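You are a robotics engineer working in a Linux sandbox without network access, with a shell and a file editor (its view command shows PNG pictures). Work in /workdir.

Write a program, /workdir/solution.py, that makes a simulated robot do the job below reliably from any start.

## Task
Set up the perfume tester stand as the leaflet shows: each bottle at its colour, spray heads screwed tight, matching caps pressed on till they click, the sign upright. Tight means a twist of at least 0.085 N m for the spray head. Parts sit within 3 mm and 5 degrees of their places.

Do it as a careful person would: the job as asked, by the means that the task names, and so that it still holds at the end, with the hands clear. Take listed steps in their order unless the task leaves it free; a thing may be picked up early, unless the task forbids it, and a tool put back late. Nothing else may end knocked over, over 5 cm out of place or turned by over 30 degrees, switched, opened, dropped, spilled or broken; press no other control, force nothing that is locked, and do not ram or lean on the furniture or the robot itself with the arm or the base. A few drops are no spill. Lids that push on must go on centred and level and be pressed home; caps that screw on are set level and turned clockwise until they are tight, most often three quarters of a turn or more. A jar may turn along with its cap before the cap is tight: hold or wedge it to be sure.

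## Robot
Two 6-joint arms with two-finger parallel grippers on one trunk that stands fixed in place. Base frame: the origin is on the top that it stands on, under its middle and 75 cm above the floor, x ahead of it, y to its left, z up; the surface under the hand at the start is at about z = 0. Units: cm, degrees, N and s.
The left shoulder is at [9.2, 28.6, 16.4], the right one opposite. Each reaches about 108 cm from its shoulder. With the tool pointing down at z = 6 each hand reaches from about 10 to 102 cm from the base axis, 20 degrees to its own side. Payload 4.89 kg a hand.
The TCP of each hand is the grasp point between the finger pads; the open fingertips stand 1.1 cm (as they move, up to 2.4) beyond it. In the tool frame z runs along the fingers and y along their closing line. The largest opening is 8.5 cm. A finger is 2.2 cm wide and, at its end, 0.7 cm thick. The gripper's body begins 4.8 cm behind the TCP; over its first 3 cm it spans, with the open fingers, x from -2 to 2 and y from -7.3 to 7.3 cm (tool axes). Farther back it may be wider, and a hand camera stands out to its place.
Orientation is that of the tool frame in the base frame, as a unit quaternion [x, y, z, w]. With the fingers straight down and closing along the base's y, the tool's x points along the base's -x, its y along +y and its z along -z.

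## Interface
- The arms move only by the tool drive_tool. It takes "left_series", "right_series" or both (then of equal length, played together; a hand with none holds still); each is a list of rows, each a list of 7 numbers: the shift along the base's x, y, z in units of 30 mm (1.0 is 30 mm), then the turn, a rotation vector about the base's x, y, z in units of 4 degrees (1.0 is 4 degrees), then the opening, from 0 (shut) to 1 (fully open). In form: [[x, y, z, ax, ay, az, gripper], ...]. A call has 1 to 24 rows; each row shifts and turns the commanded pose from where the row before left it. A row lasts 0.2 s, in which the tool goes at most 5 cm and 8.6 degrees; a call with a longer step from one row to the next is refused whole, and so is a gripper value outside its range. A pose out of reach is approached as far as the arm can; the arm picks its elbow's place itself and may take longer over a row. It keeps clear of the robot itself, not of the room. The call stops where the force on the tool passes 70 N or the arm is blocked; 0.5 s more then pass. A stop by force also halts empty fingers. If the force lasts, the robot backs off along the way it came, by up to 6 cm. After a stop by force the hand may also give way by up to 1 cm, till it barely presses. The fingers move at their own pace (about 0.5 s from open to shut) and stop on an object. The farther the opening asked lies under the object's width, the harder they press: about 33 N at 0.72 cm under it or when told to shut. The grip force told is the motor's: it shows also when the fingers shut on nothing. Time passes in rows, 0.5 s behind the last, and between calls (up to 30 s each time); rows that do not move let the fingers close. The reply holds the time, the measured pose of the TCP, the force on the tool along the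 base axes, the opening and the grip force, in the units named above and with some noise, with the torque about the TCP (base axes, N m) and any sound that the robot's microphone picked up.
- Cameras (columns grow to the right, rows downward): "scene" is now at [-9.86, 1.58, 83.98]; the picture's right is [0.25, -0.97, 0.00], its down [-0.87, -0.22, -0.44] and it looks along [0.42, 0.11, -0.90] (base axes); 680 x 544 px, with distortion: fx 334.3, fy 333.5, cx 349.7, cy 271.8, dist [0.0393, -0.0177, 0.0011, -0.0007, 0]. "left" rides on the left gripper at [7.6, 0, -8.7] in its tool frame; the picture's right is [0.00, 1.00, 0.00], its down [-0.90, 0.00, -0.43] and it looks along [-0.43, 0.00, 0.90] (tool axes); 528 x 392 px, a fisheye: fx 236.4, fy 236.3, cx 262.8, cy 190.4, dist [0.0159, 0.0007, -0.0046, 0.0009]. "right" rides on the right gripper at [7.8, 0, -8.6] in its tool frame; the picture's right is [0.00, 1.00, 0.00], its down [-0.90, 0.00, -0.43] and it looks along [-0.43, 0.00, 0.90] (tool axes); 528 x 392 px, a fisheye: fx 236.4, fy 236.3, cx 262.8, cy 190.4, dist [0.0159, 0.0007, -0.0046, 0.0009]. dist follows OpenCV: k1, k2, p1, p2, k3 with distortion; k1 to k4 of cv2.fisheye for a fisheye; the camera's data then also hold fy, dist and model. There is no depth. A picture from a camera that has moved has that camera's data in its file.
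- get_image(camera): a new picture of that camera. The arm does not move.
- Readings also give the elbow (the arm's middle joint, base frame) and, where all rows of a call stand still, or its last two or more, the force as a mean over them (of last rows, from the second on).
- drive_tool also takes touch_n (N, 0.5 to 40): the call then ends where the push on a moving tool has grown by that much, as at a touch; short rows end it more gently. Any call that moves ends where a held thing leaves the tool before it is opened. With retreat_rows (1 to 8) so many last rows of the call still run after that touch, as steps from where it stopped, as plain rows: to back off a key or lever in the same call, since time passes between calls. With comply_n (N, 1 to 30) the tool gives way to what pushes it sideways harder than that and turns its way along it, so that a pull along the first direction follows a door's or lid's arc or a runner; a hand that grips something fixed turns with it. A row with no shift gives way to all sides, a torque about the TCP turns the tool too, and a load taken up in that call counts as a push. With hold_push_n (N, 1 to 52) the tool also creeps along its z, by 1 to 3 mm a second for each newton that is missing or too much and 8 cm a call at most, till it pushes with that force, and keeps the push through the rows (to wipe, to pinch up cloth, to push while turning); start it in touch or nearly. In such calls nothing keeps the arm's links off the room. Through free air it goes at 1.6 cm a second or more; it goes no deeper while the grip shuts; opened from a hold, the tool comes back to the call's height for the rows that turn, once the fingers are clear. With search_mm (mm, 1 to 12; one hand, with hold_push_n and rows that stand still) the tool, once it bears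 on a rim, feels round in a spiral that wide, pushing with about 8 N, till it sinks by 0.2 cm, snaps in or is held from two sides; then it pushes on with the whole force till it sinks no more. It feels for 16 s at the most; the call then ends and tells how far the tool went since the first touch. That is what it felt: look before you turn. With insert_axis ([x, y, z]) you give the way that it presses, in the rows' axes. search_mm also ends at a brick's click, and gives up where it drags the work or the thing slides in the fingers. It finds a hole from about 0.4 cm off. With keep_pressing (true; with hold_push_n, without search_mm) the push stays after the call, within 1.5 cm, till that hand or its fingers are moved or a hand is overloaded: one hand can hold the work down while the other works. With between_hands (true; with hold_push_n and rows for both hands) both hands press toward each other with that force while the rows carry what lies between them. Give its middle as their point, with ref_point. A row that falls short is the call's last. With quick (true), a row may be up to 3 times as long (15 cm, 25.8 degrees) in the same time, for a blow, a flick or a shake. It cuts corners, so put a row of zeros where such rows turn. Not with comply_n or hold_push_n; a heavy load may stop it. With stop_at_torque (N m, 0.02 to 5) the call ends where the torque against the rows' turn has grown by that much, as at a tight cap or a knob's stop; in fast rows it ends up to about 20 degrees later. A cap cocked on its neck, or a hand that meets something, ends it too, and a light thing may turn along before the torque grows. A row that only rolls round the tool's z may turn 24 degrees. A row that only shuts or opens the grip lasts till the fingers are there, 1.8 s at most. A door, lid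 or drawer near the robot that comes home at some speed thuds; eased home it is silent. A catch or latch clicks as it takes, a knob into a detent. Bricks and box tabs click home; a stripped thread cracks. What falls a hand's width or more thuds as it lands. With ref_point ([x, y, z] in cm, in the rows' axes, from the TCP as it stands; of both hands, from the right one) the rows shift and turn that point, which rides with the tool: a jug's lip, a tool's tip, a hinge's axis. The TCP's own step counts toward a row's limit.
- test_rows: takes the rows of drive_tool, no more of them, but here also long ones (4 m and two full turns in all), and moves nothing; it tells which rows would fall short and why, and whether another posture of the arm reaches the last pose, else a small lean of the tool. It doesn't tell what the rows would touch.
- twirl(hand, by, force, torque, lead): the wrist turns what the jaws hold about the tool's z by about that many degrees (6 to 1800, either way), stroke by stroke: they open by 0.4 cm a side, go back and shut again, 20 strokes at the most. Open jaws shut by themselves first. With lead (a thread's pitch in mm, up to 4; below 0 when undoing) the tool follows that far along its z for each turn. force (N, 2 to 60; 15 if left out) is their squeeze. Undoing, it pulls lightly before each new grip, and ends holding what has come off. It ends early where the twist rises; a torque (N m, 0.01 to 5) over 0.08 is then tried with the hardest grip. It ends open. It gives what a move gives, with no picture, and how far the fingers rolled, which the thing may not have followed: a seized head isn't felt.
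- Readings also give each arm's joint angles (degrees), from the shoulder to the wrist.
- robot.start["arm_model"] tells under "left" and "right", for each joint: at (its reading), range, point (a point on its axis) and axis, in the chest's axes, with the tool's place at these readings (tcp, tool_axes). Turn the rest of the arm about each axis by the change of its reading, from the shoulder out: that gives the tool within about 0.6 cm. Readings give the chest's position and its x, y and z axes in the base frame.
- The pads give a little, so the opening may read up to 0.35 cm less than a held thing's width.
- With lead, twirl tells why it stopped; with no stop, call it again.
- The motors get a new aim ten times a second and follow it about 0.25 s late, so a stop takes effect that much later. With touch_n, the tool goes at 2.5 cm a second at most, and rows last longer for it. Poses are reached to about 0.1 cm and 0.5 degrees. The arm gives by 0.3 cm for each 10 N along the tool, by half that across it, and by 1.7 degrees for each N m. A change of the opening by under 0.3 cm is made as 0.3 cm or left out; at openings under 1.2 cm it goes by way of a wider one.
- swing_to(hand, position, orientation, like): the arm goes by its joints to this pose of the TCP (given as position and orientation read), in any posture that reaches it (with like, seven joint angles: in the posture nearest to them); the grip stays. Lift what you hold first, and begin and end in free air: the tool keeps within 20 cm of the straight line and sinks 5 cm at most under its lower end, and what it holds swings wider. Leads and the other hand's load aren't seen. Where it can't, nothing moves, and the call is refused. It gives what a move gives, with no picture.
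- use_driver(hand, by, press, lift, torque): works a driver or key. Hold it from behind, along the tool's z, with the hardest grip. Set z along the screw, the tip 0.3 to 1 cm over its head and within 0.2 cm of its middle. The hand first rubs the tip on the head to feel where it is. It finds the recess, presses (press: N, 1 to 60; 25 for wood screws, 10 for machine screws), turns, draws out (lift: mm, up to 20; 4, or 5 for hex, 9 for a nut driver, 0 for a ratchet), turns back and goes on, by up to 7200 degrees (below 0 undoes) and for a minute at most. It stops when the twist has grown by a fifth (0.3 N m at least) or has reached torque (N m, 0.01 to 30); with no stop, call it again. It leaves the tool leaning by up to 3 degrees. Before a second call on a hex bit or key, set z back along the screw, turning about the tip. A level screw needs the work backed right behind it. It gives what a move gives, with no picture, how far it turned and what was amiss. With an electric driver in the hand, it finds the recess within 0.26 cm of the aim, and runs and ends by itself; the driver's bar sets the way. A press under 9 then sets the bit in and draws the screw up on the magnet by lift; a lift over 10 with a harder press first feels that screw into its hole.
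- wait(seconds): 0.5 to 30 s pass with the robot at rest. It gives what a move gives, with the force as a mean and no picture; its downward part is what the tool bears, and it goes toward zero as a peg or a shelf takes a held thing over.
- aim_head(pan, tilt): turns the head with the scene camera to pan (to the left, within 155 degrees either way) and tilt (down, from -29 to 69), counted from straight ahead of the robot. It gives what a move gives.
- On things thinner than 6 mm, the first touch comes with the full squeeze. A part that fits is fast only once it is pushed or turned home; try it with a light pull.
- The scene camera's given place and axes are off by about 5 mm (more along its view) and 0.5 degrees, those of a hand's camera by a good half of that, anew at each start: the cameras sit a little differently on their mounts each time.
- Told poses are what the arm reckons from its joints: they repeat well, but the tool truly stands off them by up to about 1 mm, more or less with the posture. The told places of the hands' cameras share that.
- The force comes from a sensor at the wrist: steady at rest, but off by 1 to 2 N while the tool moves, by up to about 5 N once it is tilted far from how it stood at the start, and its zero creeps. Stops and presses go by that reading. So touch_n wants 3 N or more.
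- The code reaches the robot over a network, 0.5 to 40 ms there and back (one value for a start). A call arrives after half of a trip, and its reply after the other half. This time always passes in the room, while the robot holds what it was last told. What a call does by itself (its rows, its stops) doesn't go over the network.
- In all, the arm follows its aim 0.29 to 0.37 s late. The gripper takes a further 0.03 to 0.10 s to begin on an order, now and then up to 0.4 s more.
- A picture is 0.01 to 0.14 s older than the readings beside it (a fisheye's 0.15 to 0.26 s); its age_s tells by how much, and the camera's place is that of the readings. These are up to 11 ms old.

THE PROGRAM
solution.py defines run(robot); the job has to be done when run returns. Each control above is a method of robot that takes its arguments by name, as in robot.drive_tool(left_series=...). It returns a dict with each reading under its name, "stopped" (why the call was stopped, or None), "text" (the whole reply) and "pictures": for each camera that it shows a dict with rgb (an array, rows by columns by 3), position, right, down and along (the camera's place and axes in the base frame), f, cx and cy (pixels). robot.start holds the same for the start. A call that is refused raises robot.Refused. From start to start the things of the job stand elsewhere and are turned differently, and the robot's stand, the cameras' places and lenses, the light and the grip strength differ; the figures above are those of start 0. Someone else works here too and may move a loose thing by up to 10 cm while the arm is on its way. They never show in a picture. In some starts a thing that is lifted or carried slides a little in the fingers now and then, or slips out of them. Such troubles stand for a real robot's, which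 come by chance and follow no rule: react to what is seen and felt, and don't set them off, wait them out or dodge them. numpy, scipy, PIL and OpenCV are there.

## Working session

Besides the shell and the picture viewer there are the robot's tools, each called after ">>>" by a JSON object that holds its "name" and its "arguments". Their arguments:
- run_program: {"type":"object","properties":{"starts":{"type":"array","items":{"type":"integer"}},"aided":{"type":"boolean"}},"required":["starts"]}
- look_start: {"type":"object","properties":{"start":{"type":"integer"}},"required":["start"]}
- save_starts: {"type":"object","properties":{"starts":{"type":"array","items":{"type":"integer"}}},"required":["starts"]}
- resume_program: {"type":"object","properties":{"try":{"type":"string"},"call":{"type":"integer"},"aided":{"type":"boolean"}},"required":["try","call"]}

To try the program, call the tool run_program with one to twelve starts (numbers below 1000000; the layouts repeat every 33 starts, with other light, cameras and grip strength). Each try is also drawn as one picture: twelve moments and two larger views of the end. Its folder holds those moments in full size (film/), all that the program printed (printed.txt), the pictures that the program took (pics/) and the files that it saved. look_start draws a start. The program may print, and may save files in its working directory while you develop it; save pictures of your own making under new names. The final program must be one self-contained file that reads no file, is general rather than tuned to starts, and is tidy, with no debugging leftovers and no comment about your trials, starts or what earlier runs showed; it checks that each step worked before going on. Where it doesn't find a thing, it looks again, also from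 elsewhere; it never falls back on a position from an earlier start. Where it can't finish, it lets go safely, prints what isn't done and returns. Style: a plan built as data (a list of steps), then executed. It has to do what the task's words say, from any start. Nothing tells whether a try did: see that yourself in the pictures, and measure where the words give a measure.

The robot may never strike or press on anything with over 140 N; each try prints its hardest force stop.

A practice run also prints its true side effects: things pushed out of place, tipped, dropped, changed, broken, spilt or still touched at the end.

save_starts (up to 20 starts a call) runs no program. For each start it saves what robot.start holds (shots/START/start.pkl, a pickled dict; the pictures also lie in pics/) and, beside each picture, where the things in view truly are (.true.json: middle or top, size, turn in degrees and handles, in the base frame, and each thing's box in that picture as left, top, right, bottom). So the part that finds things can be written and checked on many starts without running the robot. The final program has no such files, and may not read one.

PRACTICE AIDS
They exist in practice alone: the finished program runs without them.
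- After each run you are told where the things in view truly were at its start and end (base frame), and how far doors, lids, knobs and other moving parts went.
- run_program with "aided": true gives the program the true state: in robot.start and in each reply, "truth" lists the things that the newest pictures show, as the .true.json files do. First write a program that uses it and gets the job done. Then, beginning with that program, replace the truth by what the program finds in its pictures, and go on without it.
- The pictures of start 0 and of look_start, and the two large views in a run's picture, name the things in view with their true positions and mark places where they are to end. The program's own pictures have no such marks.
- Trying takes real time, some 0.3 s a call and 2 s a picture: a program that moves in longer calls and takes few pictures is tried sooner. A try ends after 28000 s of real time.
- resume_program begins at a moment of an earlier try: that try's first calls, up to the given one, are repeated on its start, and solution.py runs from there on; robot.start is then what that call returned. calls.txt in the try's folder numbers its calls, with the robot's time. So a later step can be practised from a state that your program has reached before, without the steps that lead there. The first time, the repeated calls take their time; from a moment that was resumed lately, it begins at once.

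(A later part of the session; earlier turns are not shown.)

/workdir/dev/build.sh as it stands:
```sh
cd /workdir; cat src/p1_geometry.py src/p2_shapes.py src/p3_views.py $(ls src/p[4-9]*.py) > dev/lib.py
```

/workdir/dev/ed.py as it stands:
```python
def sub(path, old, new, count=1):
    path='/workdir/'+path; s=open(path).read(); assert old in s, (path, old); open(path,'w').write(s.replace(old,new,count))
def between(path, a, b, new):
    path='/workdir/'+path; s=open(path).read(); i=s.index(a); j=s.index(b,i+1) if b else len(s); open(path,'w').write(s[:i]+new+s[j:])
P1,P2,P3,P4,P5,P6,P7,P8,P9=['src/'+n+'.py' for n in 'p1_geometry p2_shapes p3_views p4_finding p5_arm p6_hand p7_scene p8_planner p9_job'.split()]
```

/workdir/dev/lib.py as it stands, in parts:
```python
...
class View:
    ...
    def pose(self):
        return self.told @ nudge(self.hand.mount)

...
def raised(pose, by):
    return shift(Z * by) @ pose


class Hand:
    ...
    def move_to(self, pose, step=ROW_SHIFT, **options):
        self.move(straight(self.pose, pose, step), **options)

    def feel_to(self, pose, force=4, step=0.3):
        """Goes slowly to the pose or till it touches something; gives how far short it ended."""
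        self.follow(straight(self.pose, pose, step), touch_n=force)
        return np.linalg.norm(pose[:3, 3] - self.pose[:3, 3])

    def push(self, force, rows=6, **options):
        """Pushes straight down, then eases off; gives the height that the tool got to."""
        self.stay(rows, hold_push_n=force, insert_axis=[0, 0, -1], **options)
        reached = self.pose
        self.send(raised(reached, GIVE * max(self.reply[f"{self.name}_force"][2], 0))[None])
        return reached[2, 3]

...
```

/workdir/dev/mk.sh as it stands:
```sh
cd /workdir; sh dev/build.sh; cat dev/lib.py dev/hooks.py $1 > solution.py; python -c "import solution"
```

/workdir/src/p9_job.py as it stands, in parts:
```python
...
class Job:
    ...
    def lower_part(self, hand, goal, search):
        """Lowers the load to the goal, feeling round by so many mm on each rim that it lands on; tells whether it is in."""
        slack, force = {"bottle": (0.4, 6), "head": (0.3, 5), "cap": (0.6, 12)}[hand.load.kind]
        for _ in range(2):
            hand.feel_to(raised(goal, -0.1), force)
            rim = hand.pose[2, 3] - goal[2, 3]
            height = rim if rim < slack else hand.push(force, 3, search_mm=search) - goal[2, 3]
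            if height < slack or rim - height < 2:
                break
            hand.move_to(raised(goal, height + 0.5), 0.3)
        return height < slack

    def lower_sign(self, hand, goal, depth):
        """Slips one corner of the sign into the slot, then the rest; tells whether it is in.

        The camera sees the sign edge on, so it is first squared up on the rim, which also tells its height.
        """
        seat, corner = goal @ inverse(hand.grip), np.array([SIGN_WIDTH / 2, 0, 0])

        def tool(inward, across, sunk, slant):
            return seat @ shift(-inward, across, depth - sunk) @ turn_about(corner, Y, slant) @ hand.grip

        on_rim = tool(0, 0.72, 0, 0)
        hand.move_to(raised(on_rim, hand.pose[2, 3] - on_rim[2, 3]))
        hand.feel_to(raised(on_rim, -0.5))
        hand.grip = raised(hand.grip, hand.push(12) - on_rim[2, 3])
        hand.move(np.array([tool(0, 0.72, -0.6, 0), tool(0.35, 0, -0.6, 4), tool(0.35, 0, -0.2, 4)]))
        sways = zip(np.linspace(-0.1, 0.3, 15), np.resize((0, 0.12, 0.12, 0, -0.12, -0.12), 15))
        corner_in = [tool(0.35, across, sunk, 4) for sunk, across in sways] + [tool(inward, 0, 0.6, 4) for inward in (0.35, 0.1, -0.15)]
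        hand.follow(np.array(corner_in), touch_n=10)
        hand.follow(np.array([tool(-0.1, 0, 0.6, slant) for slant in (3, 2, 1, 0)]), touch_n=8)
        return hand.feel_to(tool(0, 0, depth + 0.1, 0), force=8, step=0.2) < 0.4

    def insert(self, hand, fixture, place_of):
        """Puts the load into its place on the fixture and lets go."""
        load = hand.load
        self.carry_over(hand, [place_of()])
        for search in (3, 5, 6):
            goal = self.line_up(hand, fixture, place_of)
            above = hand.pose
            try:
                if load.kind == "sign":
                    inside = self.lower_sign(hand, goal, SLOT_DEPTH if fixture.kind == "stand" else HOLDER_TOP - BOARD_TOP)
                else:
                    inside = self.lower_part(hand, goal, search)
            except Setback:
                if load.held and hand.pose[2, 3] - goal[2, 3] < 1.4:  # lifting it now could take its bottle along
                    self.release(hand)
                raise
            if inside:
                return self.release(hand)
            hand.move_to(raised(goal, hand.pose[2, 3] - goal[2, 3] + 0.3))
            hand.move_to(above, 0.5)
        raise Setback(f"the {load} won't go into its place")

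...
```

```bash
cd /workdir; for r in 169 172 177 180; do echo == $r; sed -n '/## seat the pink cap/,$p' runs/028_start$r/trace.txt | grep -v "   v" | sed -e "s/row.*//" -e "s/{'touch_n': 12}/T/" -e "s/{'hold_push_n': 12, 'search_mm': \(.\)}/S\1/" -e "s/the left went://" -e "s/truth \[('pink rose te', \[[^,]*,[^,]*,\([^]]*\)\].*/bz\1/" -e "s/ F \[[^]]*\]//" -e "s/   \. [0-9.]* / /" -e "s/goal z.*//" | tr '\n' ' ' | sed -e 's/   off/\n/g' -e 's/  */ /g' | cut -c1-190; echo; done
```

```text
== 169
## seat the pink cap t203/w253 take left pink cap(21.23,27.67,2.70|0) lean 15/15 w3.3 o4.7 g[-0.5 0. 4.2] 
 0.25 5 [ 0.19 -0.16 0. ] T z12.54 S5 z11.74 [-0.39, 0.0, -0.04] -> True z0.18 [-0.29 -0.22] bz 5.0 
 0.25 3 [0.12 0.22 0. ] T z12.73 S3 z11.71 [0.12, -0.21, -1.0] -> True z0.17 [ 0.25 -0.01] bz 5.0 
 0.3 6 [ 0.3 -0.03 0. ] T z13.27 S6 z12.59 [-0.09, 0.03, -0.68] -> False z1.05 [ 0.31 -0.05] bz 5.0 
 0.3 5 [0.29 0.08 0. ] T z12.65 S5 z11.67 [-0.31, -0.16, -1.0] -> True z0.08 [-0.04 -0.09] bz 5.0 
 0.3 3 [-0.15 -0.26 0. ] T z13.22 S3 z11.65 [0.21, 0.3, -1.06] -> True z0.16 [0.1 0.07] bz 5.0 
 0.35 6 [-0.26 0.23 0. ] T z13.33 S6 z12.59 [0.53, -0.06, -0.72] -> False z1.12 [0.19 0.13] bz 5.0 
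 0.35 5 [-0.33 0.1 0. ] T z12.54 S5 z11.45 [0.3, -0.15, -0.01] -> True z-0.00 [ 0.02 -0.11] bz 5.0 T z12.36 S3 z11.43 [-0.12, -0.18, 0.02] let go pink cap(19.32,-5.84,9.47|0) ## press the pi

== 172
## seat the pink cap t213/w261 seat the pink cap: the pink cap isn't where it was ## surveyed t236/w291 v 23 missing [] sign 1 seated 2 ## seat the pink cap t236/w291 take left pink cap(27.3
 0.25 5 [ 0.13 -0.21 0. ] T z12.75 S5 z11.83 [-0.1, 0.01, -0.12] -> True z0.04 [ 0.08 -0.17] bz 5.0 
 0.25 3 [-0.09 -0.23 0. ] -> True z0.10 [-0.01 -0.24] bz 5.0 
 0.3 6 [0.06 0.29 0. ] T z13.33 S6 z11.85 [0.14, -0.06, -0.99] -> True z0.10 [0.22 0.1 ] bz 5.0 
 0.3 5 [0.21 0.21 0. ] T z12.77 S5 z11.76 [-0.14, -0.14, -1.01] -> True z0.03 [0.05 0.02] bz 5.0 
 0.3 3 [-0.21 0.21 0. ] T z12.60 S3 z11.76 [0.11, 0.05, 0.01] -> True z0.10 [-0.18 0.37] bz 5.0 
 0.35 6 [ 0.01 -0.35 0. ] T z13.33 S6 z12.63 [-0.19, 0.24, -0.68] -> False z0.95 [-0.09 -0.12] bz 5.0 
 0.35 5 [-0.03 -0.35 0. ] T z13.26 S5 z12.62 [0.08, -0.02, -0.63] -> False z0.97 [ 0.13 -0.41] bz 5.0 T z12.72 S3 z11.72 [0.19, 0.08, -1.0] let go pink cap(37.82,-7.46,9.41|1) ## press the p

== 177
## seat the pink cap t204/w255 take left pink cap(21.44,27.54,2.70|0) lean 15/15 w3.3 o4.1 g[0.5 0. 4.2] 
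 0.25 5 [-0.12 -0.22 0. ] T z13.22 S5 z11.77 [0.08, 0.15, -0.9] -> True z0.20 [ 0. -0.01] bz 5.0 
 0.25 3 [-0.18 -0.17 0. ] T z13.27 S3 z12.71 [0.01, 0.11, -0.55] -> False z1.10 [-0.08 -0.15] bz 5.0 
 0.3 6 [-0.08 -0.29 0. ] T z13.19 S6 z11.81 [0.21, -0.16, -0.99] -> True z0.20 [ 0.16 -0.4 ] bz 5.0 
 0.3 5 [0.05 0.3 0. ] T z13.43 S5 z11.75 [0.16, -0.32, -1.66] -> True z0.25 [ 0.2 -0.07] bz 5.0 
 0.3 3 [-0.24 -0.18 0. ] T z13.35 S3 z12.68 [0.15, 0.26, -0.62] -> False z1.12 [-0.01 -0.01] bz 5.0 
 0.35 6 [-0.33 -0.13 0. ] T z13.32 S6 z12.63 [0.25, 0.32, -0.68] -> False z1.07 [-0.02 0.16] bz 5.0 
 0.35 5 [-0.34 0.07 0. ] T z13.29 S5 z12.58 [0.3, 0.21, -0.68] -> False z1.00 [-0.09 0.28] bz 5.0 T z12.69 S3 z11.71 [-0.21, 0.08, 0.03] let go pink cap(20.48,-3.68,9.54|1) ## press the pink

== 180
## seat the pink cap t210/w259 take left pink cap(20.69,27.40,2.70|0) lean 15/15 w3.3 o4.7 g[0.5 0. 4.2] 
 0.25 5 [-0.24 -0.07 0. ] T z12.71 S5 z11.69 [0.29, -0.03, -0.99] -> True z0.16 [ 0.1 -0.11] bz 5.0 
 0.25 3 [ 0.24 -0.06 0. ] T z12.57 S3 z11.67 [-0.12, -0.02, -0.14] -> True z0.23 [ 0.12 -0.12] bz 5.0 
 0.3 6 [ 0.07 -0.29 0. ] -> True z0.20 [ 0.09 -0.3 ] bz 5.0 
 0.3 5 [-0.16 -0.26 0. ] T z13.37 S5 z12.77 [0.28, 0.2, -0.61] -> False z1.24 [ 0.15 -0.04] bz 5.0 
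 0.3 3 [-0.18 0.24 0. ] T z13.39 S3 z13.32 [0.05, -0.17, -0.06] -> False z1.91 [-0.17 0.05] bz 5.0 
 0.35 6 [-0.31 0.16 0. ] T z13.29 S6 z12.62 [0.01, 0.01, -0.66] -> False z1.13 [-0.16 0.05] bz 5.0 
 0.35 5 [-0.34 0.06 0. ] T z12.59 S5 z11.60 [0.29, 0.0, -0.97] -> True z0.15 [0.09 0.08] bz 5.0 T z12.63 S3 z11.59 [-0.13, -0.04, -1.04] let go pink cap(26.07,-1.55,9.49|0) ## press the pink
```

```bash
cd /workdir/dev; python - <<'EOF'
from ed import *
between(P9,'''        for _ in range(2):
            hand.feel_to(raised(goal, -0.1), force)''','    def lower_sign(','''
        def lowered():
            hand.feel_to(raised(goal, -0.1), force)
            return hand.pose[2, 3] - goal[2, 3]

        rim, height = np.inf, lowered()
        while slack < height < rim - 0.4:
            rim, height = height, hand.push(force, 3, search_mm=search) - goal[2, 3]
            if slack < height < rim - 2:  # a spray head's tube has gone in, maybe off the middle
                hand.move_to(raised(goal, height + 0.5), 0.3)
                height = lowered()
        return height <= slack

''')
sub(P9,'for search in (3, 5, 6):','for search in (3, 5, 4):')
EOF
sh mk.sh; grep -n -A18 "def lower_part" ../src/p9_job.py; grep -h "isn't where" -B4 ../runs/027_start173/trace.txt | cut -c1-170
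```

```text
133:    def lower_part(self, hand, goal, search):
134-        """Lowers the load to the goal, feeling round by so many mm on each rim that it lands on; tells whether it is in."""
135-        slack, force = {"bottle": (0.4, 6), "head": (0.3, 5), "cap": (0.6, 12)}[hand.load.kind]
136-
137-        def lowered():
138-            hand.feel_to(raised(goal, -0.1), force)
139-            return hand.pose[2, 3] - goal[2, 3]
140-
141-        rim, height = np.inf, lowered()
142-        while slack < height < rim - 0.4:
143-            rim, height = height, hand.push(force, 3, search_mm=search) - goal[2, 3]
144-            if slack < height < rim - 2:  # a spray head's tube has gone in, maybe off the middle
145-                hand.move_to(raised(goal, height + 0.5), 0.3)
146-                height = lowered()
147-        return height <= slack
148-
149-    def lower_sign(self, hand, goal, depth):
150-        """Slips one corner of the sign into the slot, then the rest; tells whether it is in.
151-
   . 168.6 twirl z10.57 F [-0.4, -0.6, 0.3] fingers rolled: 360.0 strokes: 4
   . 204.4 twirl z10.37 F [-0.6, 0.3, 0.0] fingers rolled: 335.0 strokes: 5 stopped: the twist at the wrist rose to the torque asked for
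## seat the pink cap t206/w251
   v15 pink cap d [0.06 0.02 0.  ] 0.0 s0.57 err [ 0.15 -0.14  0.  ]
seat the pink cap: the spray head isn't where it was
```

>>> {"name": "run_program", "arguments": {"starts": [110,165,171,172,173,177,180,184,187,188,189,190], "aided": true}}

```text
start 110: the program ran to its end; ended at 1078 s after 387 calls; force stops 0; side effects: none; picture: runs/029_start110/film.png
truly, at the start (base frame, cm): tester stand middle [29.8, -13.9, 1.8], turned 5.0 degrees; pink rose tester middle [28.0, 20.4, 4.6], turned -90.0 degrees; yellow lemon tester middle [28.0, 34.8, 4.6], turned -90.0 degrees; blue ocean tester middle [27.8, 7.7, 3.8], turned -90.0 degrees; green mint tester middle [28.0, 27.6, 4.6], turned -90.0 degrees; scent sign middle [40.5, 31.0, 8.3], turned -90.0 degrees; spray head middle [34.8, 34.8, 5.0], turned -90.0 degrees; pink tester cap middle [21.3, 27.6, 2.7], turned -90.0 degrees; spray head middle [37.5, 28.0, 2.0], turned -175.0 degrees; yellow tester cap middle [21.3, 13.2, 2.7], turned -90.0 degrees; spray head middle [37.6, 20.9, 2.0], turned 158.0 degrees; blue tester cap middle [21.3, 34.8, 2.7], turned -90.0 degrees; spray head middle [37.6, 6.4, 1.1], turned -144.0 degrees; green tester cap middle [21.3, 20.4, 2.7], turned -90.0 degrees; perfume bottle trigger middle [66.2, -13.8, 2.9], turned to -0.0 degrees (shut 0.0, open 16.0); tester stand leaflet middle [55.9, 18.9, 13.3], turned -90.0 degrees
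truly, at the end (base frame, cm): tester stand middle [29.8, -13.9, 1.8], turned 5.0 degrees; pink rose tester middle [20.4, -15.9, 5.0], turned -175.0 degrees; yellow lemon tester middle [26.7, -15.4, 5.0], turned -86.0 degrees; blue ocean tester middle [33.1, -14.8, 5.0], turned -85.0 degrees; green mint tester middle [39.4, -14.4, 5.0], turned -85.0 degrees; scent sign middle [29.4, -9.5, 9.1], turned 5.0 degrees; pink tester cap middle [20.4, -15.9, 9.3], turned -149.0 degrees; yellow tester cap middle [26.7, -15.4, 9.3], turned -104.0 degrees; blue tester cap middle [33.1, -14.8, 9.3], turned 56.0 degrees; green tester cap middle [39.4, -14.4, 9.3], turned -106.0 degrees; tester stand leaflet middle [55.9, 18.9, 13.3], turned -90.0 degrees; folded sweatshirt middle [87.4, 28.6, 13.8], turned -101.0 degrees
truly, parts that move: perfume bottle trigger turns from 0 (shut) to 16 (open) degrees: -0 at the start, -0 to -0 on the way, -0 at the end
The tester stand is set up.
END t1078/w1438

start 165: the program ran to its end; ended at 970 s after 373 calls; force stops 0; side effects: none; picture: runs/029_start165/film.png
truly, at the start (base frame, cm): tester stand middle [27.5, -17.6, 1.8], turned -179.0 degrees; pink rose tester middle [28.0, 20.4, 4.6], turned -90.0 degrees; yellow lemon tester middle [28.0, 34.8, 4.6], turned -90.0 degrees; blue ocean tester middle [28.0, 13.2, 4.6], turned -90.0 degrees; green mint tester middle [28.0, 27.6, 4.6], turned -90.0 degrees; scent sign middle [40.5, 31.0, 8.3], turned -90.0 degrees; spray head middle [32.5, 44.0, 1.2], turned -168.0 degrees; pink tester cap middle [22.9, 26.6, 2.7], turned 102.0 degrees; spray head middle [34.8, 27.6, 5.0], turned -90.0 degrees; yellow tester cap middle [20.0, 10.7, 2.7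], turned 35.0 degrees; spray head middle [34.8, 20.4, 5.0], turned -90.0 degrees; blue tester cap middle [21.3, 34.8, 2.7], turned -90.0 degrees; spray head middle [38.5, 14.1, 2.0], turned -6.0 degrees; green tester cap middle [22.6, 21.1, 2.7], turned 126.0 degrees; tester stand leaflet middle [55.6, 15.4, 13.3], turned -87.0 degrees; perfume bottle trigger middle [66.2, -13.8, 2.9], turned to -0.0 degrees (shut 0.0, open 16.0)
truly, at the end (base frame, cm): tester stand middle [27.5, -17.6, 1.8], turned -179.0 degrees; pink rose tester middle [37.1, -16.3, 5.0], turned -178.0 degrees; yellow lemon tester middle [30.7, -16.4, 5.0], turned -89.0 degrees; blue ocean tester middle [24.3, -16.5, 5.0], turned -88.0 degrees; green mint tester middle [17.9, -16.6, 5.0], turned -88.0 degrees; scent sign middle [27.6, -21.8, 9.1], turned -179.0 degrees; pink tester cap middle [37.1, -16.3, 9.3], turned 113.0 degrees; yellow tester cap middle [30.7, -16.4, 9.3], turned 14.0 degrees; blue tester cap middle [24.3, -16.5, 9.3], turned -154.0 degrees; green tester cap middle [17.9, -16.6, 9.3], turned 81.0 degrees; tester stand leaflet middle [55.6, 15.4, 13.3], turned -87.0 degrees; folded sweatshirt middle [87.4, 28.6, 13.8], turned -101.0 degrees
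truly, parts that move: perfume bottle trigger turns from 0 (shut) to 16 (open) degrees: -0 at the start, -0 to -0 on the way, -0 at the end
seat the blue cap: the blue cap isn't where it was
The tester stand is set up.
END t970/w1264

start 171: the program ran to its end; ended at 969 s after 358 calls; force stops 0; side effects: none; picture: runs/029_start171/film.png
truly, at the start (base frame, cm): tester stand middle [32.4, -9.9, 1.8], turned 90.0 degrees; pink rose tester middle [26.3, 22.3, 4.6], turned -10.0 degrees; yellow lemon tester middle [29.0, 33.6, 4.6], turned 149.0 degrees; blue ocean tester middle [28.0, 13.2, 4.6], turned -90.0 degrees; green mint tester middle [28.0, 27.6, 4.6], turned -90.0 degrees; scent sign middle [40.5, 31.0, 8.3], turned -90.0 degrees; spray head middle [34.4, 43.1, 1.2], turned 149.0 degrees; pink tester cap middle [21.3, 27.6, 2.7], turned -90.0 degrees; spray head middle [34.8, 27.6, 5.0], turned -90.0 degrees; yellow tester cap middle [21.3, 10.5, 2.7], turned -27.0 degrees; spray head middle [34.8, 20.4, 5.0], turned -90.0 degrees; blue tester cap middle [24.7, 40.4, 2.3], turned -10.0 degrees; spray head middle [39.3, 18.6, 2.0], turned -35.0 degrees; green tester cap middle [21.3, 20.4, 2.7], turned -90.0 degrees; perfume bottle trigger middle [66.2, -13.8, 2.9], turned to -0.0 degrees (shut 0.0, open 16.0); tester stand leaflet middle [55.3, 17.6, 13.3], turned -91.0 degrees
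truly, at the end (base frame, cm): tester stand middle [32.4, -9.9, 1.8], turned 90.0 degrees; pink rose tester middle [33.6, -19.6, 5.0], turned 0.0 degrees; yellow lemon tester middle [33.6, -13.2, 5.0], turned 1.0 degrees; blue ocean tester middle [33.6, -6.8, 5.0], turned -179.0 degrees; green mint tester middle [33.6, -0.4, 5.0], turned 180.0 degrees; scent sign middle [28.1, -9.9, 9.1], turned 90.0 degrees; pink tester cap middle [33.6, -19.6, 9.3], turned -145.0 degrees; yellow tester cap middle [33.6, -13.2, 9.3], turned -38.0 degrees; blue tester cap middle [33.6, -6.8, 9.3], turned 34.0 degrees; green tester cap middle [33.6, -0.4, 9.3], turned -114.0 degrees; tester stand leaflet middle [55.3, 17.6, 13.3], turned -91.0 degrees; folded sweatshirt middle [87.4, 28.6, 13.8], turned -101.0 degrees
truly, parts that move: perfume bottle trigger turns from 0 (shut) to 16 (open) degrees: -0 at the start, -0 to -0 on the way, -0 at the end
seat the green spray head: the spray head slipped out of the fingers
The tester stand is set up.
END t969/w1239

start 172: the program ran to its end; ended at 986 s after 342 calls; force stops 0; side effects: none; picture: runs/029_start172/film.png
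truly, at the start (base frame, cm): tester stand middle [29.0, -12.2, 1.8], turned -159.0 degrees; pink rose tester middle [26.7, 20.0, 4.6], turned -15.0 degrees; yellow lemon tester middle [29.2, 44.7, 1.8], turned -105.0 degrees; blue ocean tester middle [28.0, 13.2, 4.6], turned -90.0 degrees; green mint tester middle [27.3, 31.6, 4.6], turned -105.0 degrees; scent sign middle [40.5, 31.0, 8.3], turned -90.0 degrees; spray head middle [43.5, 46.0, 1.2], turned 16.0 degrees; pink tester cap middle [21.3, 27.6, 2.7], turned -90.0 degrees; spray head middle [34.8, 27.6, 5.0], turned -90.0 degrees; yellow tester cap middle [21.3, 13.2, 2.7], turned -90.0 degrees; spray head middle [34.8, 20.4, 5.0], turned -90.0 degrees; blue tester cap middle [21.3, 34.8, 2.7], turned -90.0 degrees; spray head middle [38.0, 14.8, 2.0], turned 11.0 degrees; green tester cap middle [21.3, 20.4, 2.7], turned -90.0 degrees; perfume bottle trigger middle [66.2, -13.8, 2.9], turned to -0.0 degrees (shut 0.0, open 16.0); tester stand leaflet middle [55.6, 16.3, 13.3], turned -92.0 degrees
truly, at the end (base frame, cm): tester stand middle [29.0, -12.1, 1.8], turned -159.0 degrees; pink rose tester middle [37.6, -7.6, 5.0], turned -69.0 degrees; yellow lemon tester middle [31.5, -9.8, 5.0], turned 111.0 degrees; blue ocean tester middle [25.6, -12.1, 5.0], turned -158.0 degrees; green mint tester middle [19.6, -14.4, 5.0], turned -159.0 degrees; scent sign middle [30.6, -16.3, 9.1], turned -159.0 degrees; pink tester cap middle [37.6, -7.6, 9.3], turned -125.0 degrees; yellow tester cap middle [31.5, -9.8, 9.3], turned -100.0 degrees; blue tester cap middle [25.6, -12.1, 9.3], turned 58.0 degrees; green tester cap middle [19.6, -14.4, 9.3], turned -131.0 degrees; tester stand leaflet middle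 [55.6, 16.3, 13.3], turned -92.0 degrees; folded sweatshirt middle [87.4, 28.6, 13.8], turned -101.0 degrees
truly, parts that move: perfume bottle trigger turns from 0 (shut) to 16 (open) degrees: -0 at the start, -0 to -0 on the way, -0 at the end
The tester stand is set up.
END t986/w1289

start 173: the program ran to its end; ended at 1028 s after 375 calls; force stops 0; side effects: none; picture: runs/029_start173/film.png
truly, at the start (base frame, cm): tester stand middle [27.1, -12.0, 1.8], turned -166.0 degrees; pink rose tester middle [28.0, 20.4, 4.6], turned -90.0 degrees; yellow lemon tester middle [27.8, 37.9, 4.6], turned 139.0 degrees; blue ocean tester middle [25.4, 3.9, 1.8], turned 153.0 degrees; green mint tester middle [28.0, 27.6, 4.6], turned -90.0 degrees; scent sign middle [40.6, 31.0, 8.3], turned -90.0 degrees; spray head middle [34.8, 34.8, 5.0], turned -90.0 degrees; pink tester cap middle [21.3, 27.6, 2.7], turned -90.0 degrees; spray head middle [32.2, 25.5, 2.0], turned 0.0 degrees; yellow tester cap middle [20.1, 11.7, 2.7], turned -69.0 degrees; spray head middle [34.8, 20.4, 5.0], turned -90.0 degrees; blue tester cap middle [21.3, 34.8, 2.7], turned -90.0 degrees; spray head middle [36.0, 1.2, 1.2], turned 98.0 degrees; green tester cap middle [21.3, 20.4, 2.7], turned -90.0 degrees; perfume bottle trigger middle [66.2, -13.8, 2.9], turned to -0.0 degrees (shut 0.0, open 16.0); tester stand leaflet middle [56.1, 17.2, 13.3], turned -91.0 degrees
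truly, at the end (base frame, cm): tester stand middle [27.1, -12.0, 1.8], turned -166.0 degrees; pink rose tester middle [36.1, -8.5, 5.0], turned -165.0 degrees; yellow lemon tester middle [29.9, -10.1, 5.0], turned 104.0 degrees; blue ocean tester middle [23.7, -11.6, 5.0], turned -76.0 degrees; green mint tester middle [17.5, -13.2, 5.0], turned -165.0 degrees; scent sign middle [28.1, -16.1, 9.1], turned -166.0 degrees; pink tester cap middle [36.1, -8.5, 9.3], turned -124.0 degrees; yellow tester cap middle [29.9, -10.1, 9.3], turned -75.0 degrees; blue tester cap middle [23.7, -11.6, 9.3], turned 54.0 degrees; green tester cap middle [17.5, -13.2, 9.3], turned -126.0 degrees; tester stand leaflet middle [56.1, 17.2, 13.3], turned -91.0 degrees; folded sweatshirt middle [87.4, 28.6, 13.8], turned -101.0 degrees
truly, parts that move: perfume bottle trigger turns from 0 (shut) to 16 (open) degrees: -0 at the start, -0 to -0 on the way, -0 at the end
The tester stand is set up.
END t1028/w1358

start 177: the program ran to its end; ended at 1077 s after 437 calls; force stops 0; side effects: none; picture: runs/029_start177/film.png
truly, at the start (base frame, cm): tester stand middle [27.5, -10.6, 1.8], turned -51.0 degrees; pink rose tester middle [28.0, 20.4, 4.6], turned -90.0 degrees; yellow lemon tester middle [26.1, 33.1, 4.6], turned -116.0 degrees; blue ocean tester middle [29.7, 10.1, 4.6], turned -65.0 degrees; green mint tester middle [28.0, 27.6, 4.6], turned -90.0 degrees; scent sign middle [40.5, 31.0, 8.3], turned -90.0 degrees; spray head middle [37.1, 40.3, 1.2], turned 94.0 degrees; pink tester cap middle [21.3, 27.6, 2.7], turned -90.0 degrees; spray head middle [34.8, 27.6, 5.0], turned -90.0 degrees; yellow tester cap middle [19.1, 13.1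, 2.7], turned 103.0 degrees; spray head middle [34.8, 20.4, 5.0], turned -90.0 degrees; blue tester cap middle [20.6, 42.6, 1.6], turned -177.0 degrees; spray head middle [38.7, 7.5, 1.2], turned -104.0 degrees; green tester cap middle [21.3, 20.4, 2.7], turned -90.0 degrees; tester stand leaflet middle [54.7, 15.5, 13.3], turned -91.0 degrees; tester parts board middle [30.5, 24.0, 2.9], turned -90.0 degrees
truly, at the end (base frame, cm): tester stand middle [27.5, -10.6, 1.8], turned -51.0 degrees; pink rose tester middle [20.6, -3.8, 5.0], turned -140.0 degrees; yellow lemon tester middle [24.6, -8.8, 5.0], turned -51.0 degrees; blue ocean tester middle [28.6, -13.8, 5.0], turned -140.0 degrees; green mint tester middle [32.6, -18.9, 5.0], turned -141.0 degrees; scent sign middle [41.7, 31.0, 8.3], turned -90.0 degrees; spray head middle [28.6, -13.8, 6.6], turned -73.0 degrees; pink tester cap middle [21.3, 27.6, 2.7], turned -90.0 degrees; spray head middle [24.6, -8.8, 6.6], turned -131.0 degrees; yellow tester cap middle [19.1, 13.1, 2.7], turned 103.0 degrees; spray head middle [20.6, -3.8, 6.6], turned -127.0 degrees; blue tester cap middle [20.6, 42.6, 1.6], turned -177.0 degrees; spray head middle [33.0, -15.7, 4.8], turned -50.0 degrees; green tester cap middle [21.3, 20.4, 2.7], turned -90.0 degrees; tester stand leaflet middle [54.7, 15.5, 13.3], turned -91.0 degrees
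tighten the blue spray head: the fingers shut to 1.7 cm on the spray head
seat the green spray head: the green spray head is nowhere to be seen
seat the green spray head: the green spray head is nowhere to be seen
seat the green spray head: the green spray head is nowhere to be seen
seat the green spray head: the green spray head is nowhere to be seen
seat the green spray head: the green spray head is nowhere to be seen
seat the green spray head: the green spray head is nowhere to be seen
Not done: seat the green spray head, tighten the green spray head, seat the pink cap, press the pink cap, seat the yellow cap, press the yellow cap, seat the blue cap, press the blue cap, seat the green cap, press the green cap, seat the sign, straighten the sign, check
END t1077/w1453

start 180: the program ran to its end; ended at 1009 s after 383 calls; force stops 0; side effects: none; picture: runs/029_start180/film.png
truly, at the start (base frame, cm): tester stand middle [25.6, -11.2, 1.8], turned -100.0 degrees; pink rose tester middle [27.3, 20.1, 4.6], turned -90.0 degrees; yellow lemon tester middle [27.3, 34.5, 4.6], turned -90.0 degrees; blue ocean tester middle [26.1, 12.5, 4.6], turned 122.0 degrees; green mint tester middle [27.3, 27.3, 4.6], turned -90.0 degrees; scent sign middle [39.8, 30.7, 8.3], turned -90.0 degrees; spray head middle [38.2, 41.2, 1.0], turned -17.0 degrees; pink tester cap middle [20.6, 27.3, 2.7], turned -90.0 degrees; spray head middle [34.1, 27.3, 5.0], turned -90.0 degrees; yellow tester cap middle [20.6, 12.9, 2.7], turned -90.0 degrees; spray head middle [37.0, 19.8, 2.0], turned 5.0 degrees; blue tester cap middle [20.6, 34.5, 2.7], turned -90.0 degrees; spray head middle [32.1, 8.5, 2.0], turned -158.0 degrees; green tester cap middle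 [20.6, 20.1, 2.7], turned -90.0 degrees; tester stand leaflet middle [55.9, 18.5, 13.3], turned -88.0 degrees; perfume bottle trigger middle [66.2, -13.8, 2.9], turned to -0.0 degrees (shut 0.0, open 16.0)
truly, at the end (base frame, cm): tester stand middle [25.6, -11.2, 1.8], turned -100.0 degrees; pink rose tester middle [26.2, -1.6, 5.0], turned -99.0 degrees; yellow lemon tester middle [25.0, -7.9, 5.0], turned 170.0 degrees; blue ocean tester middle [23.9, -14.2, 5.0], turned 80.0 degrees; green mint tester middle [22.8, -20.5, 5.0], turned 171.0 degrees; scent sign middle [30.0, -12.1, 9.1], turned -100.0 degrees; pink tester cap middle [26.2, -1.6, 9.3], turned -126.0 degrees; yellow tester cap middle [25.0, -7.9, 9.3], turned -108.0 degrees; blue tester cap middle [23.9, -14.2, 9.3], turned -110.0 degrees; green tester cap middle [22.8, -20.5, 9.3], turned -130.0 degrees; tester stand leaflet middle [55.9, 18.5, 13.3], turned -88.0 degrees
truly, parts that move: perfume bottle trigger turns from 0 (shut) to 16 (open) degrees: -0 at the start, -0 to -0 on the way, -0 at the end
seat the blue cap: the blue cap isn't where it was
The tester stand is set up.
END t1009/w1317

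start 184: the program ran to its end; ended at 1104 s after 416 calls; force stops 0; side effects: none; picture: runs/029_start184/film.png
truly, at the start (base frame, cm): tester stand middle [23.5, -10.9, 1.8], turned -55.0 degrees; pink rose tester middle [28.0, 20.4, 4.6], turned -90.0 degrees; yellow lemon tester middle [30.9, 38.4, 4.6], turned -141.0 degrees; blue ocean tester middle [28.1, 4.9, 1.8], turned -35.0 degrees; green mint tester middle [28.0, 27.6, 4.6], turned -90.0 degrees; scent sign middle [40.5, 31.0, 8.3], turned -90.0 degrees; spray head middle [38.2, 41.5, 1.1], turned -31.0 degrees; pink tester cap middle [21.3, 27.6, 2.7], turned -90.0 degrees; spray head middle [34.8, 27.6, 5.0], turned -90.0 degrees; yellow tester cap middle [21.6, 14.5, 2.7], turned 92.0 degrees; spray head middle [39.3, 19.7, 2.0], turned -41.0 degrees; blue tester cap middle [20.8, 36.7, 2.7], turned -55.0 degrees; spray head middle [39.9, 2.2, 1.2], turned 122.0 degrees; green tester cap middle [19.8, 20.0, 2.7], turned -86.0 degrees; perfume bottle trigger middle [66.2, -13.8, 2.9], turned to -0.0 degrees (shut 0.0, open 16.0); tester stand leaflet middle [55.9, 16.6, 13.3], turned -89.0 degrees
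truly, at the end (base frame, cm): tester stand middle [23.5, -10.9, 1.8], turned -55.0 degrees; pink rose tester middle [17.1, -3.7, 5.0], turned -145.0 degrees; yellow lemon tester middle [20.6, -8.9, 5.0], turned -145.0 degrees; blue ocean tester middle [24.3, -14.2, 5.0], turned -55.0 degrees; green mint tester middle [27.9, -19.5, 5.0], turned -144.0 degrees; scent sign middle [27.3, -8.2, 9.1], turned -55.0 degrees; pink tester cap middle [17.1, -3.7, 9.3], turned -135.0 degrees; yellow tester cap middle [20.6, -9.0, 9.4], turned 73.0 degrees; blue tester cap middle [24.3, -14.2, 9.3], turned -121.0 degrees; green tester cap middle [27.9, -19.5, 9.3], turned -127.0 degrees; tester stand leaflet middle [55.9, 16.6, 13.3], turned -89.0 degrees; folded sweatshirt middle [87.4, 28.6, 13.8], turned -101.0 degrees
truly, parts that move: perfume bottle trigger turns from 0 (shut) to 16 (open) degrees: -0 at the start, -0 to -0 on the way, -0 at the end
The tester stand is set up.
END t1104/w1508

start 187: the program ran to its end; ended at 679 s after 262 calls; force stops 0; side effects: none; picture: runs/029_start187/film.png
truly, at the start (base frame, cm): tester stand middle [31.5, -9.7, 1.8], turned -86.0 degrees; pink rose tester middle [28.0, 20.4, 4.6], turned -90.0 degrees; yellow lemon tester middle [28.0, 34.8, 4.6], turned -90.0 degrees; blue ocean tester middle [28.3, 10.4, 4.6], turned -30.0 degrees; green mint tester middle [28.0, 27.6, 4.6], turned -90.0 degrees; scent sign middle [40.5, 31.0, 8.3], turned -90.0 degrees; spray head middle [34.8, 34.8, 5.0], turned -90.0 degrees; pink tester cap middle [21.3, 27.6, 2.7], turned -90.0 degrees; spray head middle [34.8, 27.6, 5.0], turned -90.0 degrees; yellow tester cap middle [21.3, 13.2, 2.7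], turned -90.0 degrees; spray head middle [38.6, 19.7, 2.0], turned -159.0 degrees; blue tester cap middle [21.3, 34.8, 2.7], turned -90.0 degrees; spray head middle [38.8, 10.2, 2.0], turned -156.0 degrees; green tester cap middle [21.4, 18.7, 2.7], turned 1.0 degrees; tester stand leaflet middle [55.2, 17.2, 13.3], turned -90.0 degrees; perfume bottle trigger middle [66.2, -13.8, 2.9], turned to -0.0 degrees (shut 0.0, open 16.0)
truly, at the end (base frame, cm): tester stand middle [31.5, -9.7, 1.8], turned -86.0 degrees; pink rose tester middle [29.7, -0.2, 5.0], turned -175.0 degrees; yellow lemon tester middle [30.1, -6.6, 5.0], turned -175.0 degrees; blue ocean tester middle [30.4, -13.0, 5.0], turned -86.0 degrees; green mint tester middle [30.8, -19.3, 5.0], turned -176.0 degrees; scent sign middle [40.5, 31.0, 8.3], turned -90.0 degrees; spray head middle [30.1, -6.6, 6.6], turned -149.0 degrees; pink tester cap middle [21.3, 27.6, 2.7], turned -90.0 degrees; spray head middle [29.7, -0.2, 6.6], turned -122.0 degrees; yellow tester cap middle [21.3, 13.2, 2.7], turned -90.0 degrees; spray head middle [38.6, 19.7, 2.0], turned -159.0 degrees; blue tester cap middle [21.3, 34.8, 2.7], turned -90.0 degrees; spray head middle [17.0, -10.9, 1.2], turned -45.0 degrees; green tester cap middle [21.4, 18.7, 2.7], turned 1.0 degrees; tester stand leaflet middle [55.2, 17.2, 13.3], turned -90.0 degrees; folded sweatshirt middle [87.4, 28.6, 13.8], turned -101.0 degrees
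truly, parts that move: perfume bottle trigger turns from 0 (shut) to 16 (open) degrees: -0 at the start, -0 to -0 on the way, -0 at the end
seat the blue bottle: the blue bottle slipped out of the fingers
seat the blue spray head: there is no clear way to the spray head
seat the blue spray head: there is no clear way to the spray head
seat the blue spray head: there is no clear way to the spray head
seat the blue spray head: there is no clear way to the spray head
seat the blue spray head: there is no clear way to the spray head
seat the blue spray head: there is no clear way to the spray head
Not done: seat the blue spray head, tighten the blue spray head, seat the green spray head, tighten the green spray head, seat the pink cap, press the pink cap, seat the yellow cap, press the yellow cap, seat the blue cap, press the blue cap, seat the green cap, press the green cap, seat the sign, straighten the sign, check
END t679/w874

start 188: the program ran to its end; ended at 1073 s after 401 calls; force stops 0; side effects: none; picture: runs/029_start188/film.png
truly, at the start (base frame, cm): tester stand middle [23.3, -10.5, 1.8], turned -10.0 degrees; pink rose tester middle [28.0, 20.4, 4.6], turned -90.0 degrees; yellow lemon tester middle [29.7, 44.7, 1.8], turned 65.0 degrees; blue ocean tester middle [28.0, 13.2, 4.6], turned -90.0 degrees; green mint tester middle [28.0, 27.6, 4.6], turned -90.0 degrees; scent sign middle [40.6, 31.0, 8.3], turned -90.0 degrees; spray head middle [35.2, 41.7, 1.2], turned -67.0 degrees; pink tester cap middle [21.3, 27.6, 2.7], turned -90.0 degrees; spray head middle [34.8, 27.6, 5.0], turned -90.0 degrees; yellow tester cap middle [20.6, 10.4, 2.7], turned 7.0 degrees; spray head middle [32.1, 18.8, 2.0], turned -4.0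 degrees; blue tester cap middle [21.3, 34.8, 2.7], turned -90.0 degrees; spray head middle [31.7, 12.4, 2.0], turned -21.0 degrees; green tester cap middle [21.3, 20.4, 2.7], turned -90.0 degrees; tester stand leaflet middle [55.8, 16.1, 13.3], turned -88.0 degrees; perfume bottle trigger middle [66.2, -13.8, 2.9], turned to -0.0 degrees (shut 0.0, open 16.0)
truly, at the end (base frame, cm): tester stand middle [23.3, -10.5, 1.8], turned -10.0 degrees; pink rose tester middle [13.7, -10.0, 5.0], turned 171.0 degrees; yellow lemon tester middle [20.0, -11.1, 5.0], turned -99.0 degrees; blue ocean tester middle [26.2, -12.3, 5.0], turned -100.0 degrees; green mint tester middle [32.6, -13.4, 5.0], turned -100.0 degrees; scent sign middle [24.1, -6.0, 9.1], turned -10.0 degrees; pink tester cap middle [13.7, -10.0, 9.3], turned -145.0 degrees; yellow tester cap middle [20.0, -11.1, 9.3], turned -3.0 degrees; blue tester cap middle [26.2, -12.3, 9.3], turned 51.0 degrees; green tester cap middle [32.6, -13.4, 9.3], turned -116.0 degrees; tester stand leaflet middle [55.8, 16.1, 13.3], turned -88.0 degrees; folded sweatshirt middle [87.4, 28.6, 13.8], turned -101.0 degrees
truly, parts that move: perfume bottle trigger turns from 0 (shut) to 16 (open) degrees: -0 at the start, -0 to -0 on the way, -0 at the end
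The tester stand is set up.
END t1073/w1446

start 189: the program ran to its end; ended at 1050 s after 404 calls; force stops 0; side effects: none; picture: runs/029_start189/film.png
truly, at the start (base frame, cm): tester stand middle [24.8, -11.4, 1.8], turned 155.0 degrees; pink rose tester middle [25.0, 21.2, 4.6], turned 114.0 degrees; yellow lemon tester middle [28.0, 34.8, 4.6], turned -90.0 degrees; blue ocean tester middle [28.0, 13.2, 4.6], turned -90.0 degrees; green mint tester middle [28.0, 27.6, 4.6], turned -90.0 degrees; scent sign middle [40.5, 31.0, 8.3], turned -90.0 degrees; spray head middle [34.8, 34.8, 5.0], turned -90.0 degrees; pink tester cap middle [21.3, 27.6, 2.7], turned -90.0 degrees; spray head middle [34.8, 27.6, 5.0], turned -90.0 degrees; yellow tester cap middle [19.0, 6.0, 1.6], turned 174.0 degrees; spray head middle [38.9, 17.5, 2.0], turned 176.0 degrees; blue tester cap middle [21.3, 34.8, 2.7], turned -90.0 degrees; spray head middle [36.1, 6.1, 1.2], turned 130.0 degrees; green tester cap middle [18.7, 18.4, 2.7], turned -39.0 degrees; perfume bottle trigger middle [66.2, -13.8, 2.9], turned to -0.0 degrees (shut 0.0, open 16.0); perfume spray bottle middle [62.9, -20.7, 2.9], turned 173.0 degrees
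truly, at the end (base frame, cm): tester stand middle [24.8, -11.3, 1.8], turned 154.0 degrees; pink rose tester middle [34.0, -14.4, 5.0], turned 156.0 degrees; yellow lemon tester middle [28.2, -11.6, 5.0], turned -114.0 degrees; blue ocean tester middle [22.5, -8.8, 5.0], turned -115.0 degrees; green mint tester middle [16.7, -6.1, 5.0], turned -114.0 degrees; scent sign middle [23.0, -15.0, 9.1], turned 154.0 degrees; pink tester cap middle [34.0, -14.4, 9.3], turned -139.0 degrees; yellow tester cap middle [28.2, -11.6, 9.3], turned -56.0 degrees; blue tester cap middle [22.5, -8.8, 9.3], turned 55.0 degrees; green tester cap middle [16.7, -6.1, 9.3], turned -64.0 degrees; tester stand leaflet middle [54.8, 16.8, 13.3], turned -88.0 degrees; folded sweatshirt middle [87.4, 28.6, 13.8], turned -101.0 degrees
truly, parts that move: perfume bottle trigger turns from 0 (shut) to 16 (open) degrees: -0 at the start, -0 to -0 on the way, -0 at the end
The tester stand is set up.
END t1050/w1319

start 190: the program ran to its end; ended at 1049 s after 390 calls; force stops 0; side effects: none; picture: runs/029_start190/film.png
truly, at the start (base frame, cm): tester stand middle [29.6, -10.8, 1.8], turned 49.0 degrees; pink rose tester middle [28.0, 20.4, 4.6], turned -90.0 degrees; yellow lemon tester middle [29.6, 37.8, 4.6], turned -20.0 degrees; blue ocean tester middle [28.0, 13.2, 4.6], turned -90.0 degrees; green mint tester middle [28.0, 27.6, 4.6], turned -90.0 degrees; scent sign middle [40.5, 31.0, 8.3], turned -90.0 degrees; spray head middle [35.7, 42.4, 1.2], turned 103.0 degrees; pink tester cap middle [21.3, 27.6, 2.7], turned -90.0 degrees; spray head middle [34.8, 27.6, 5.0], turned -90.0 degrees; yellow tester cap middle [21.3, 13.2, 2.7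], turned -90.0 degrees; spray head middle [38.2, 23.2, 2.0], turned 5.0 degrees; blue tester cap middle [22.3, 32.8, 2.7], turned -113.0 degrees; spray head middle [35.4, 4.4, 1.2], turned -52.0 degrees; green tester cap middle [19.7, 22.9, 2.7], turned 96.0 degrees; perfume bottle trigger middle [66.2, -13.8, 2.9], turned to -0.0 degrees (shut 0.0, open 16.0); perfume spray bottle middle [62.9, -20.7, 2.9], turned 173.0 degrees
truly, at the end (base frame, cm): tester stand middle [29.6, -10.8, 1.8], turned 49.0 degrees; pink rose tester middle [24.2, -18.9, 5.0], turned -131.0 degrees; yellow lemon tester middle [28.4, -14.0, 5.0], turned -41.0 degrees; blue ocean tester middle [32.6, -9.2, 5.0], turned -130.0 degrees; green mint tester middle [36.9, -4.4, 5.0], turned -131.0 degrees; scent sign middle [26.2, -7.8, 9.1], turned 49.0 degrees; pink tester cap middle [24.2, -18.9, 9.3], turned -54.0 degrees; yellow tester cap middle [28.4, -14.0, 9.3], turned -104.0 degrees; blue tester cap middle [32.6, -9.2, 9.3], turned -138.0 degrees; green tester cap middle [36.9, -4.4, 9.3], turned 75.0 degrees; tester stand leaflet middle [54.5, 16.6, 13.3], turned -91.0 degrees; folded sweatshirt middle [87.4, 28.6, 13.8], turned -101.0 degrees
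truly, parts that move: perfume bottle trigger turns from 0 (shut) to 16 (open) degrees: -0 at the start, -0 to -0 on the way, -0 at the end
The tester stand is set up.
END t1049/w1408
```

```bash
cd /workdir; sed -n '/## seat the blue spray/,$p' runs/029_start177/trace.txt | sed -e "s/row [0-9]* (left): touch.*//" | cut -c1-190 | head -70
```

```text
## seat the blue spray head t399/w542
   v25 spray head d [-0.03  0.02  0.  ] 0.2 s0.71 err [ 0.08 -0.   -0.02]
  take left spray head(38.78,7.50,1.18|90) lean 0/90 w1.7 o3.1 g[0.4 3.1 5.3]
   v26 grip spray head d [ 0.05  0.08 -0.01] [ 0. -0. -0.] s0.63 err [0.14 0.06 0.05]
   . 429.1 {'touch_n': 4} z4.32 F [-0.1, -0.2, 0.8] 
  let go spray head(16.02,-22.02,1.25|90)
   v27 spray head d [ 0.06 -0.09  0.  ] 0.3 s0.74 err [ 0.16  0.01 -0.02]
  take left spray head(16.06,-22.09,1.18|90) lean 30/60 w2.4 o3.2 g[1.7 0.  6.3]
   v28 grip spray head d [ 0.13 -0.02  0.02] [-0.  -0.2 -0. ] s0.49 err [-0.1  -0.2   0.07]
   v28 stand d [0.05 0.14 0.  ] 0.1 s0.71 err [0.2  0.19 0.  ]
   . 464.0 {'touch_n': 5} z13.70 F [0.4, 0.1, -0.2] 
   . 480.7 {'hold_push_n': 5, 'search_mm': 3} z10.81 F [0.3, -0.2, 0.3] the left went: [0.64, 0.29, -2.78] row 3 (left): it sank and bears again, or is held from two s
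   . 484.5 {'touch_n': 5} z10.91 F [0.9, 0.4, 0.2] 
   . 501.7 {'hold_push_n': 5, 'search_mm': 3} z10.75 F [4.4, 3.2, 5.2] the left went: [0.16, -0.07, -0.08]
   v29 grip spray head d [-0.11 -0.01 -0.01] [-0. -0. -0.] s0.36 err [-0.45 -0.71 -0.42]
   v29 stand d [-0.   -0.11  0.  ] 0.1 s0.75 err [0.2  0.09 0.  ]
   . 512.6 {'touch_n': 5} z10.86 F [2.4, 0.3, 1.5] 
   . 529.8 {'hold_push_n': 5, 'search_mm': 5} z10.80 F [-1.5, 0.6, 4.3] the left went: [0.59, 0.24, -0.06]
   v30 grip spray head d [-1.13 -0.04  0.58] [0.  0.1 0. ] s0.43 err [-0.36 -0.72 -1.65]
   v30 stand d [-0.03 -0.03  0.  ] 0.0 s0.71 err [0.16 0.05 0.  ]
   . 542.0 {'touch_n': 5} z10.99 F [0.1, 0.0, 0.5] 
  let go spray head(28.86,-13.67,7.22|0)
## tighten the blue spray head t545/w757
   v31 stand d [-0.02  0.01  0.  ] 0.2 s0.85 err [0.15 0.06 0.  ]
  take left spray head(28.71,-13.78,7.20|0) lean 0/0 w2.4 o3.6 g[0.1 0.  7.4]
  let go spray head(28.71,-13.78,7.20|0)
   . 569.9 twirl z10.51 F [0.1, -0.7, 0.7] fingers rolled: 62.0 strokes: 2 stopped: the grip shut on nothing
   . 604.4 twirl z10.59 F [-0.2, -0.4, -0.2] fingers rolled: -151.0 strokes: 4
  take left spray head(28.71,-13.78,7.20|0) lean 1/1 w2.4 o3.6 g[ 0.  -0.2  7.2]
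tighten the blue spray head: the fingers shut to 1.7 cm on the spray head
## surveyed t655/w911 v 48 missing [('head', None, 1)] sign 1 seated 6
## seat the blue spray head t655/w911
   v48 sign d [-0.04  0.01 -0.  ] 0.3 s0.81 err [0.13 0.01 0.04]
   . 676.8 {'touch_n': 4} z15.16 F [-0.6, -0.4, -0.2] 
   v49 sign d [0.03 0.03 0.  ] 0.3 s0.69 err [ 0.16  0.04 -0.03]
   v50 spray head d [-0.    0.05  0.  ] 0.2 s0.73 err [0.12 0.03 0.03]
  take left spray head(37.22,40.33,1.23|89) lean 15/90 w1.7 o3.1 g[0.  3.1 5.3]
   v51 grip spray head d [ 0.1   0.07 -0.  ] [ 0. -0.  0.] s0.52 err [0.1  0.01 0.08]
   . 714.4 {'touch_n': 4} z4.33 F [0.2, -0.5, 0.4] 
  let go spray head(15.99,-22.01,1.25|90)
   v52 spray head d [-0.28 -0.12  0.  ] 0.1 s0.77 err [ 0.12 -0.02 -0.02]
  take left spray head(15.72,-22.12,1.18|90) lean 30/60 w2.4 o3.2 g[1.7 0.  6.3]
   v53 grip spray head d [-0.16 -0.01 -0.01] [-0.   0.1 -0.1] s0.57 err [ 0.16  0.05 -0.09]
   v53 stand d [0.05 0.1  0.  ] 0.0 s0.72 err [0.22 0.13 0.  ]
   . 752.8 {'touch_n': 5} z9.78 F [-0.5, -0.3, 0.7] 
  let go spray head(28.78,-13.70,7.13|0)
## tighten the blue spray head t756/w1039
   v54 stand d [-0.07 -0.04  0.  ] 0.1 s0.87 err [0.15 0.09 0.  ]
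  take left spray head(28.71,-13.76,7.20|0) lean 0/0 w2.4 o3.6 g[-0.  -0.   7.4]
  let go spray head(28.70,-13.75,7.21|0)
   . 784.1 twirl z10.54 F [0.0, -0.7, -0.3] fingers rolled: 360.0 strokes: 3
   . 818.8 twirl z10.28 F [-0.1, -0.6, -0.3] fingers rolled: 316.0 strokes: 4 stopped: the twist at the wrist rose to the torque asked for
## seat the green spray head t820/w1130
seat the green spray head: the green spray head is nowhere to be seen
## surveyed t865/w1192 v 71 missing [('head', None, 1)] sign 1 seated 7
## seat the green spray head t865/w1192
seat the green spray head: the green spray head is nowhere to be seen
## surveyed t915/w1255 v 87 missing [('head', None, 1)] sign 1 seated 7
## seat the green spray head t915/w1255
seat the green spray head: the green spray head is nowhere to be seen
## surveyed t966/w1319 v 103 missing [('head', None, 1)] sign 1 seated 7
## seat the green spray head t966/w1319
seat the green spray head: the green spray head is nowhere to be seen
## surveyed t1016/w1383 v 119 missing [('head', None, 1)] sign 1 seated 7
## seat the green spray head t1016/w1383
seat the green spray head: the green spray head is nowhere to be seen
## surveyed t1066/w1446 v 135 missing [('head', None, 1)] sign 1 seated 7
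## seat the green spray head t1066/w1446
seat the green spray head: the green spray head is nowhere to be seen
Not done: seat the green spray head, tighten the green spray head, seat the pink cap, press the pink cap, seat the yellow cap, press the yellow cap, seat the blue cap, press the blue cap, se
```

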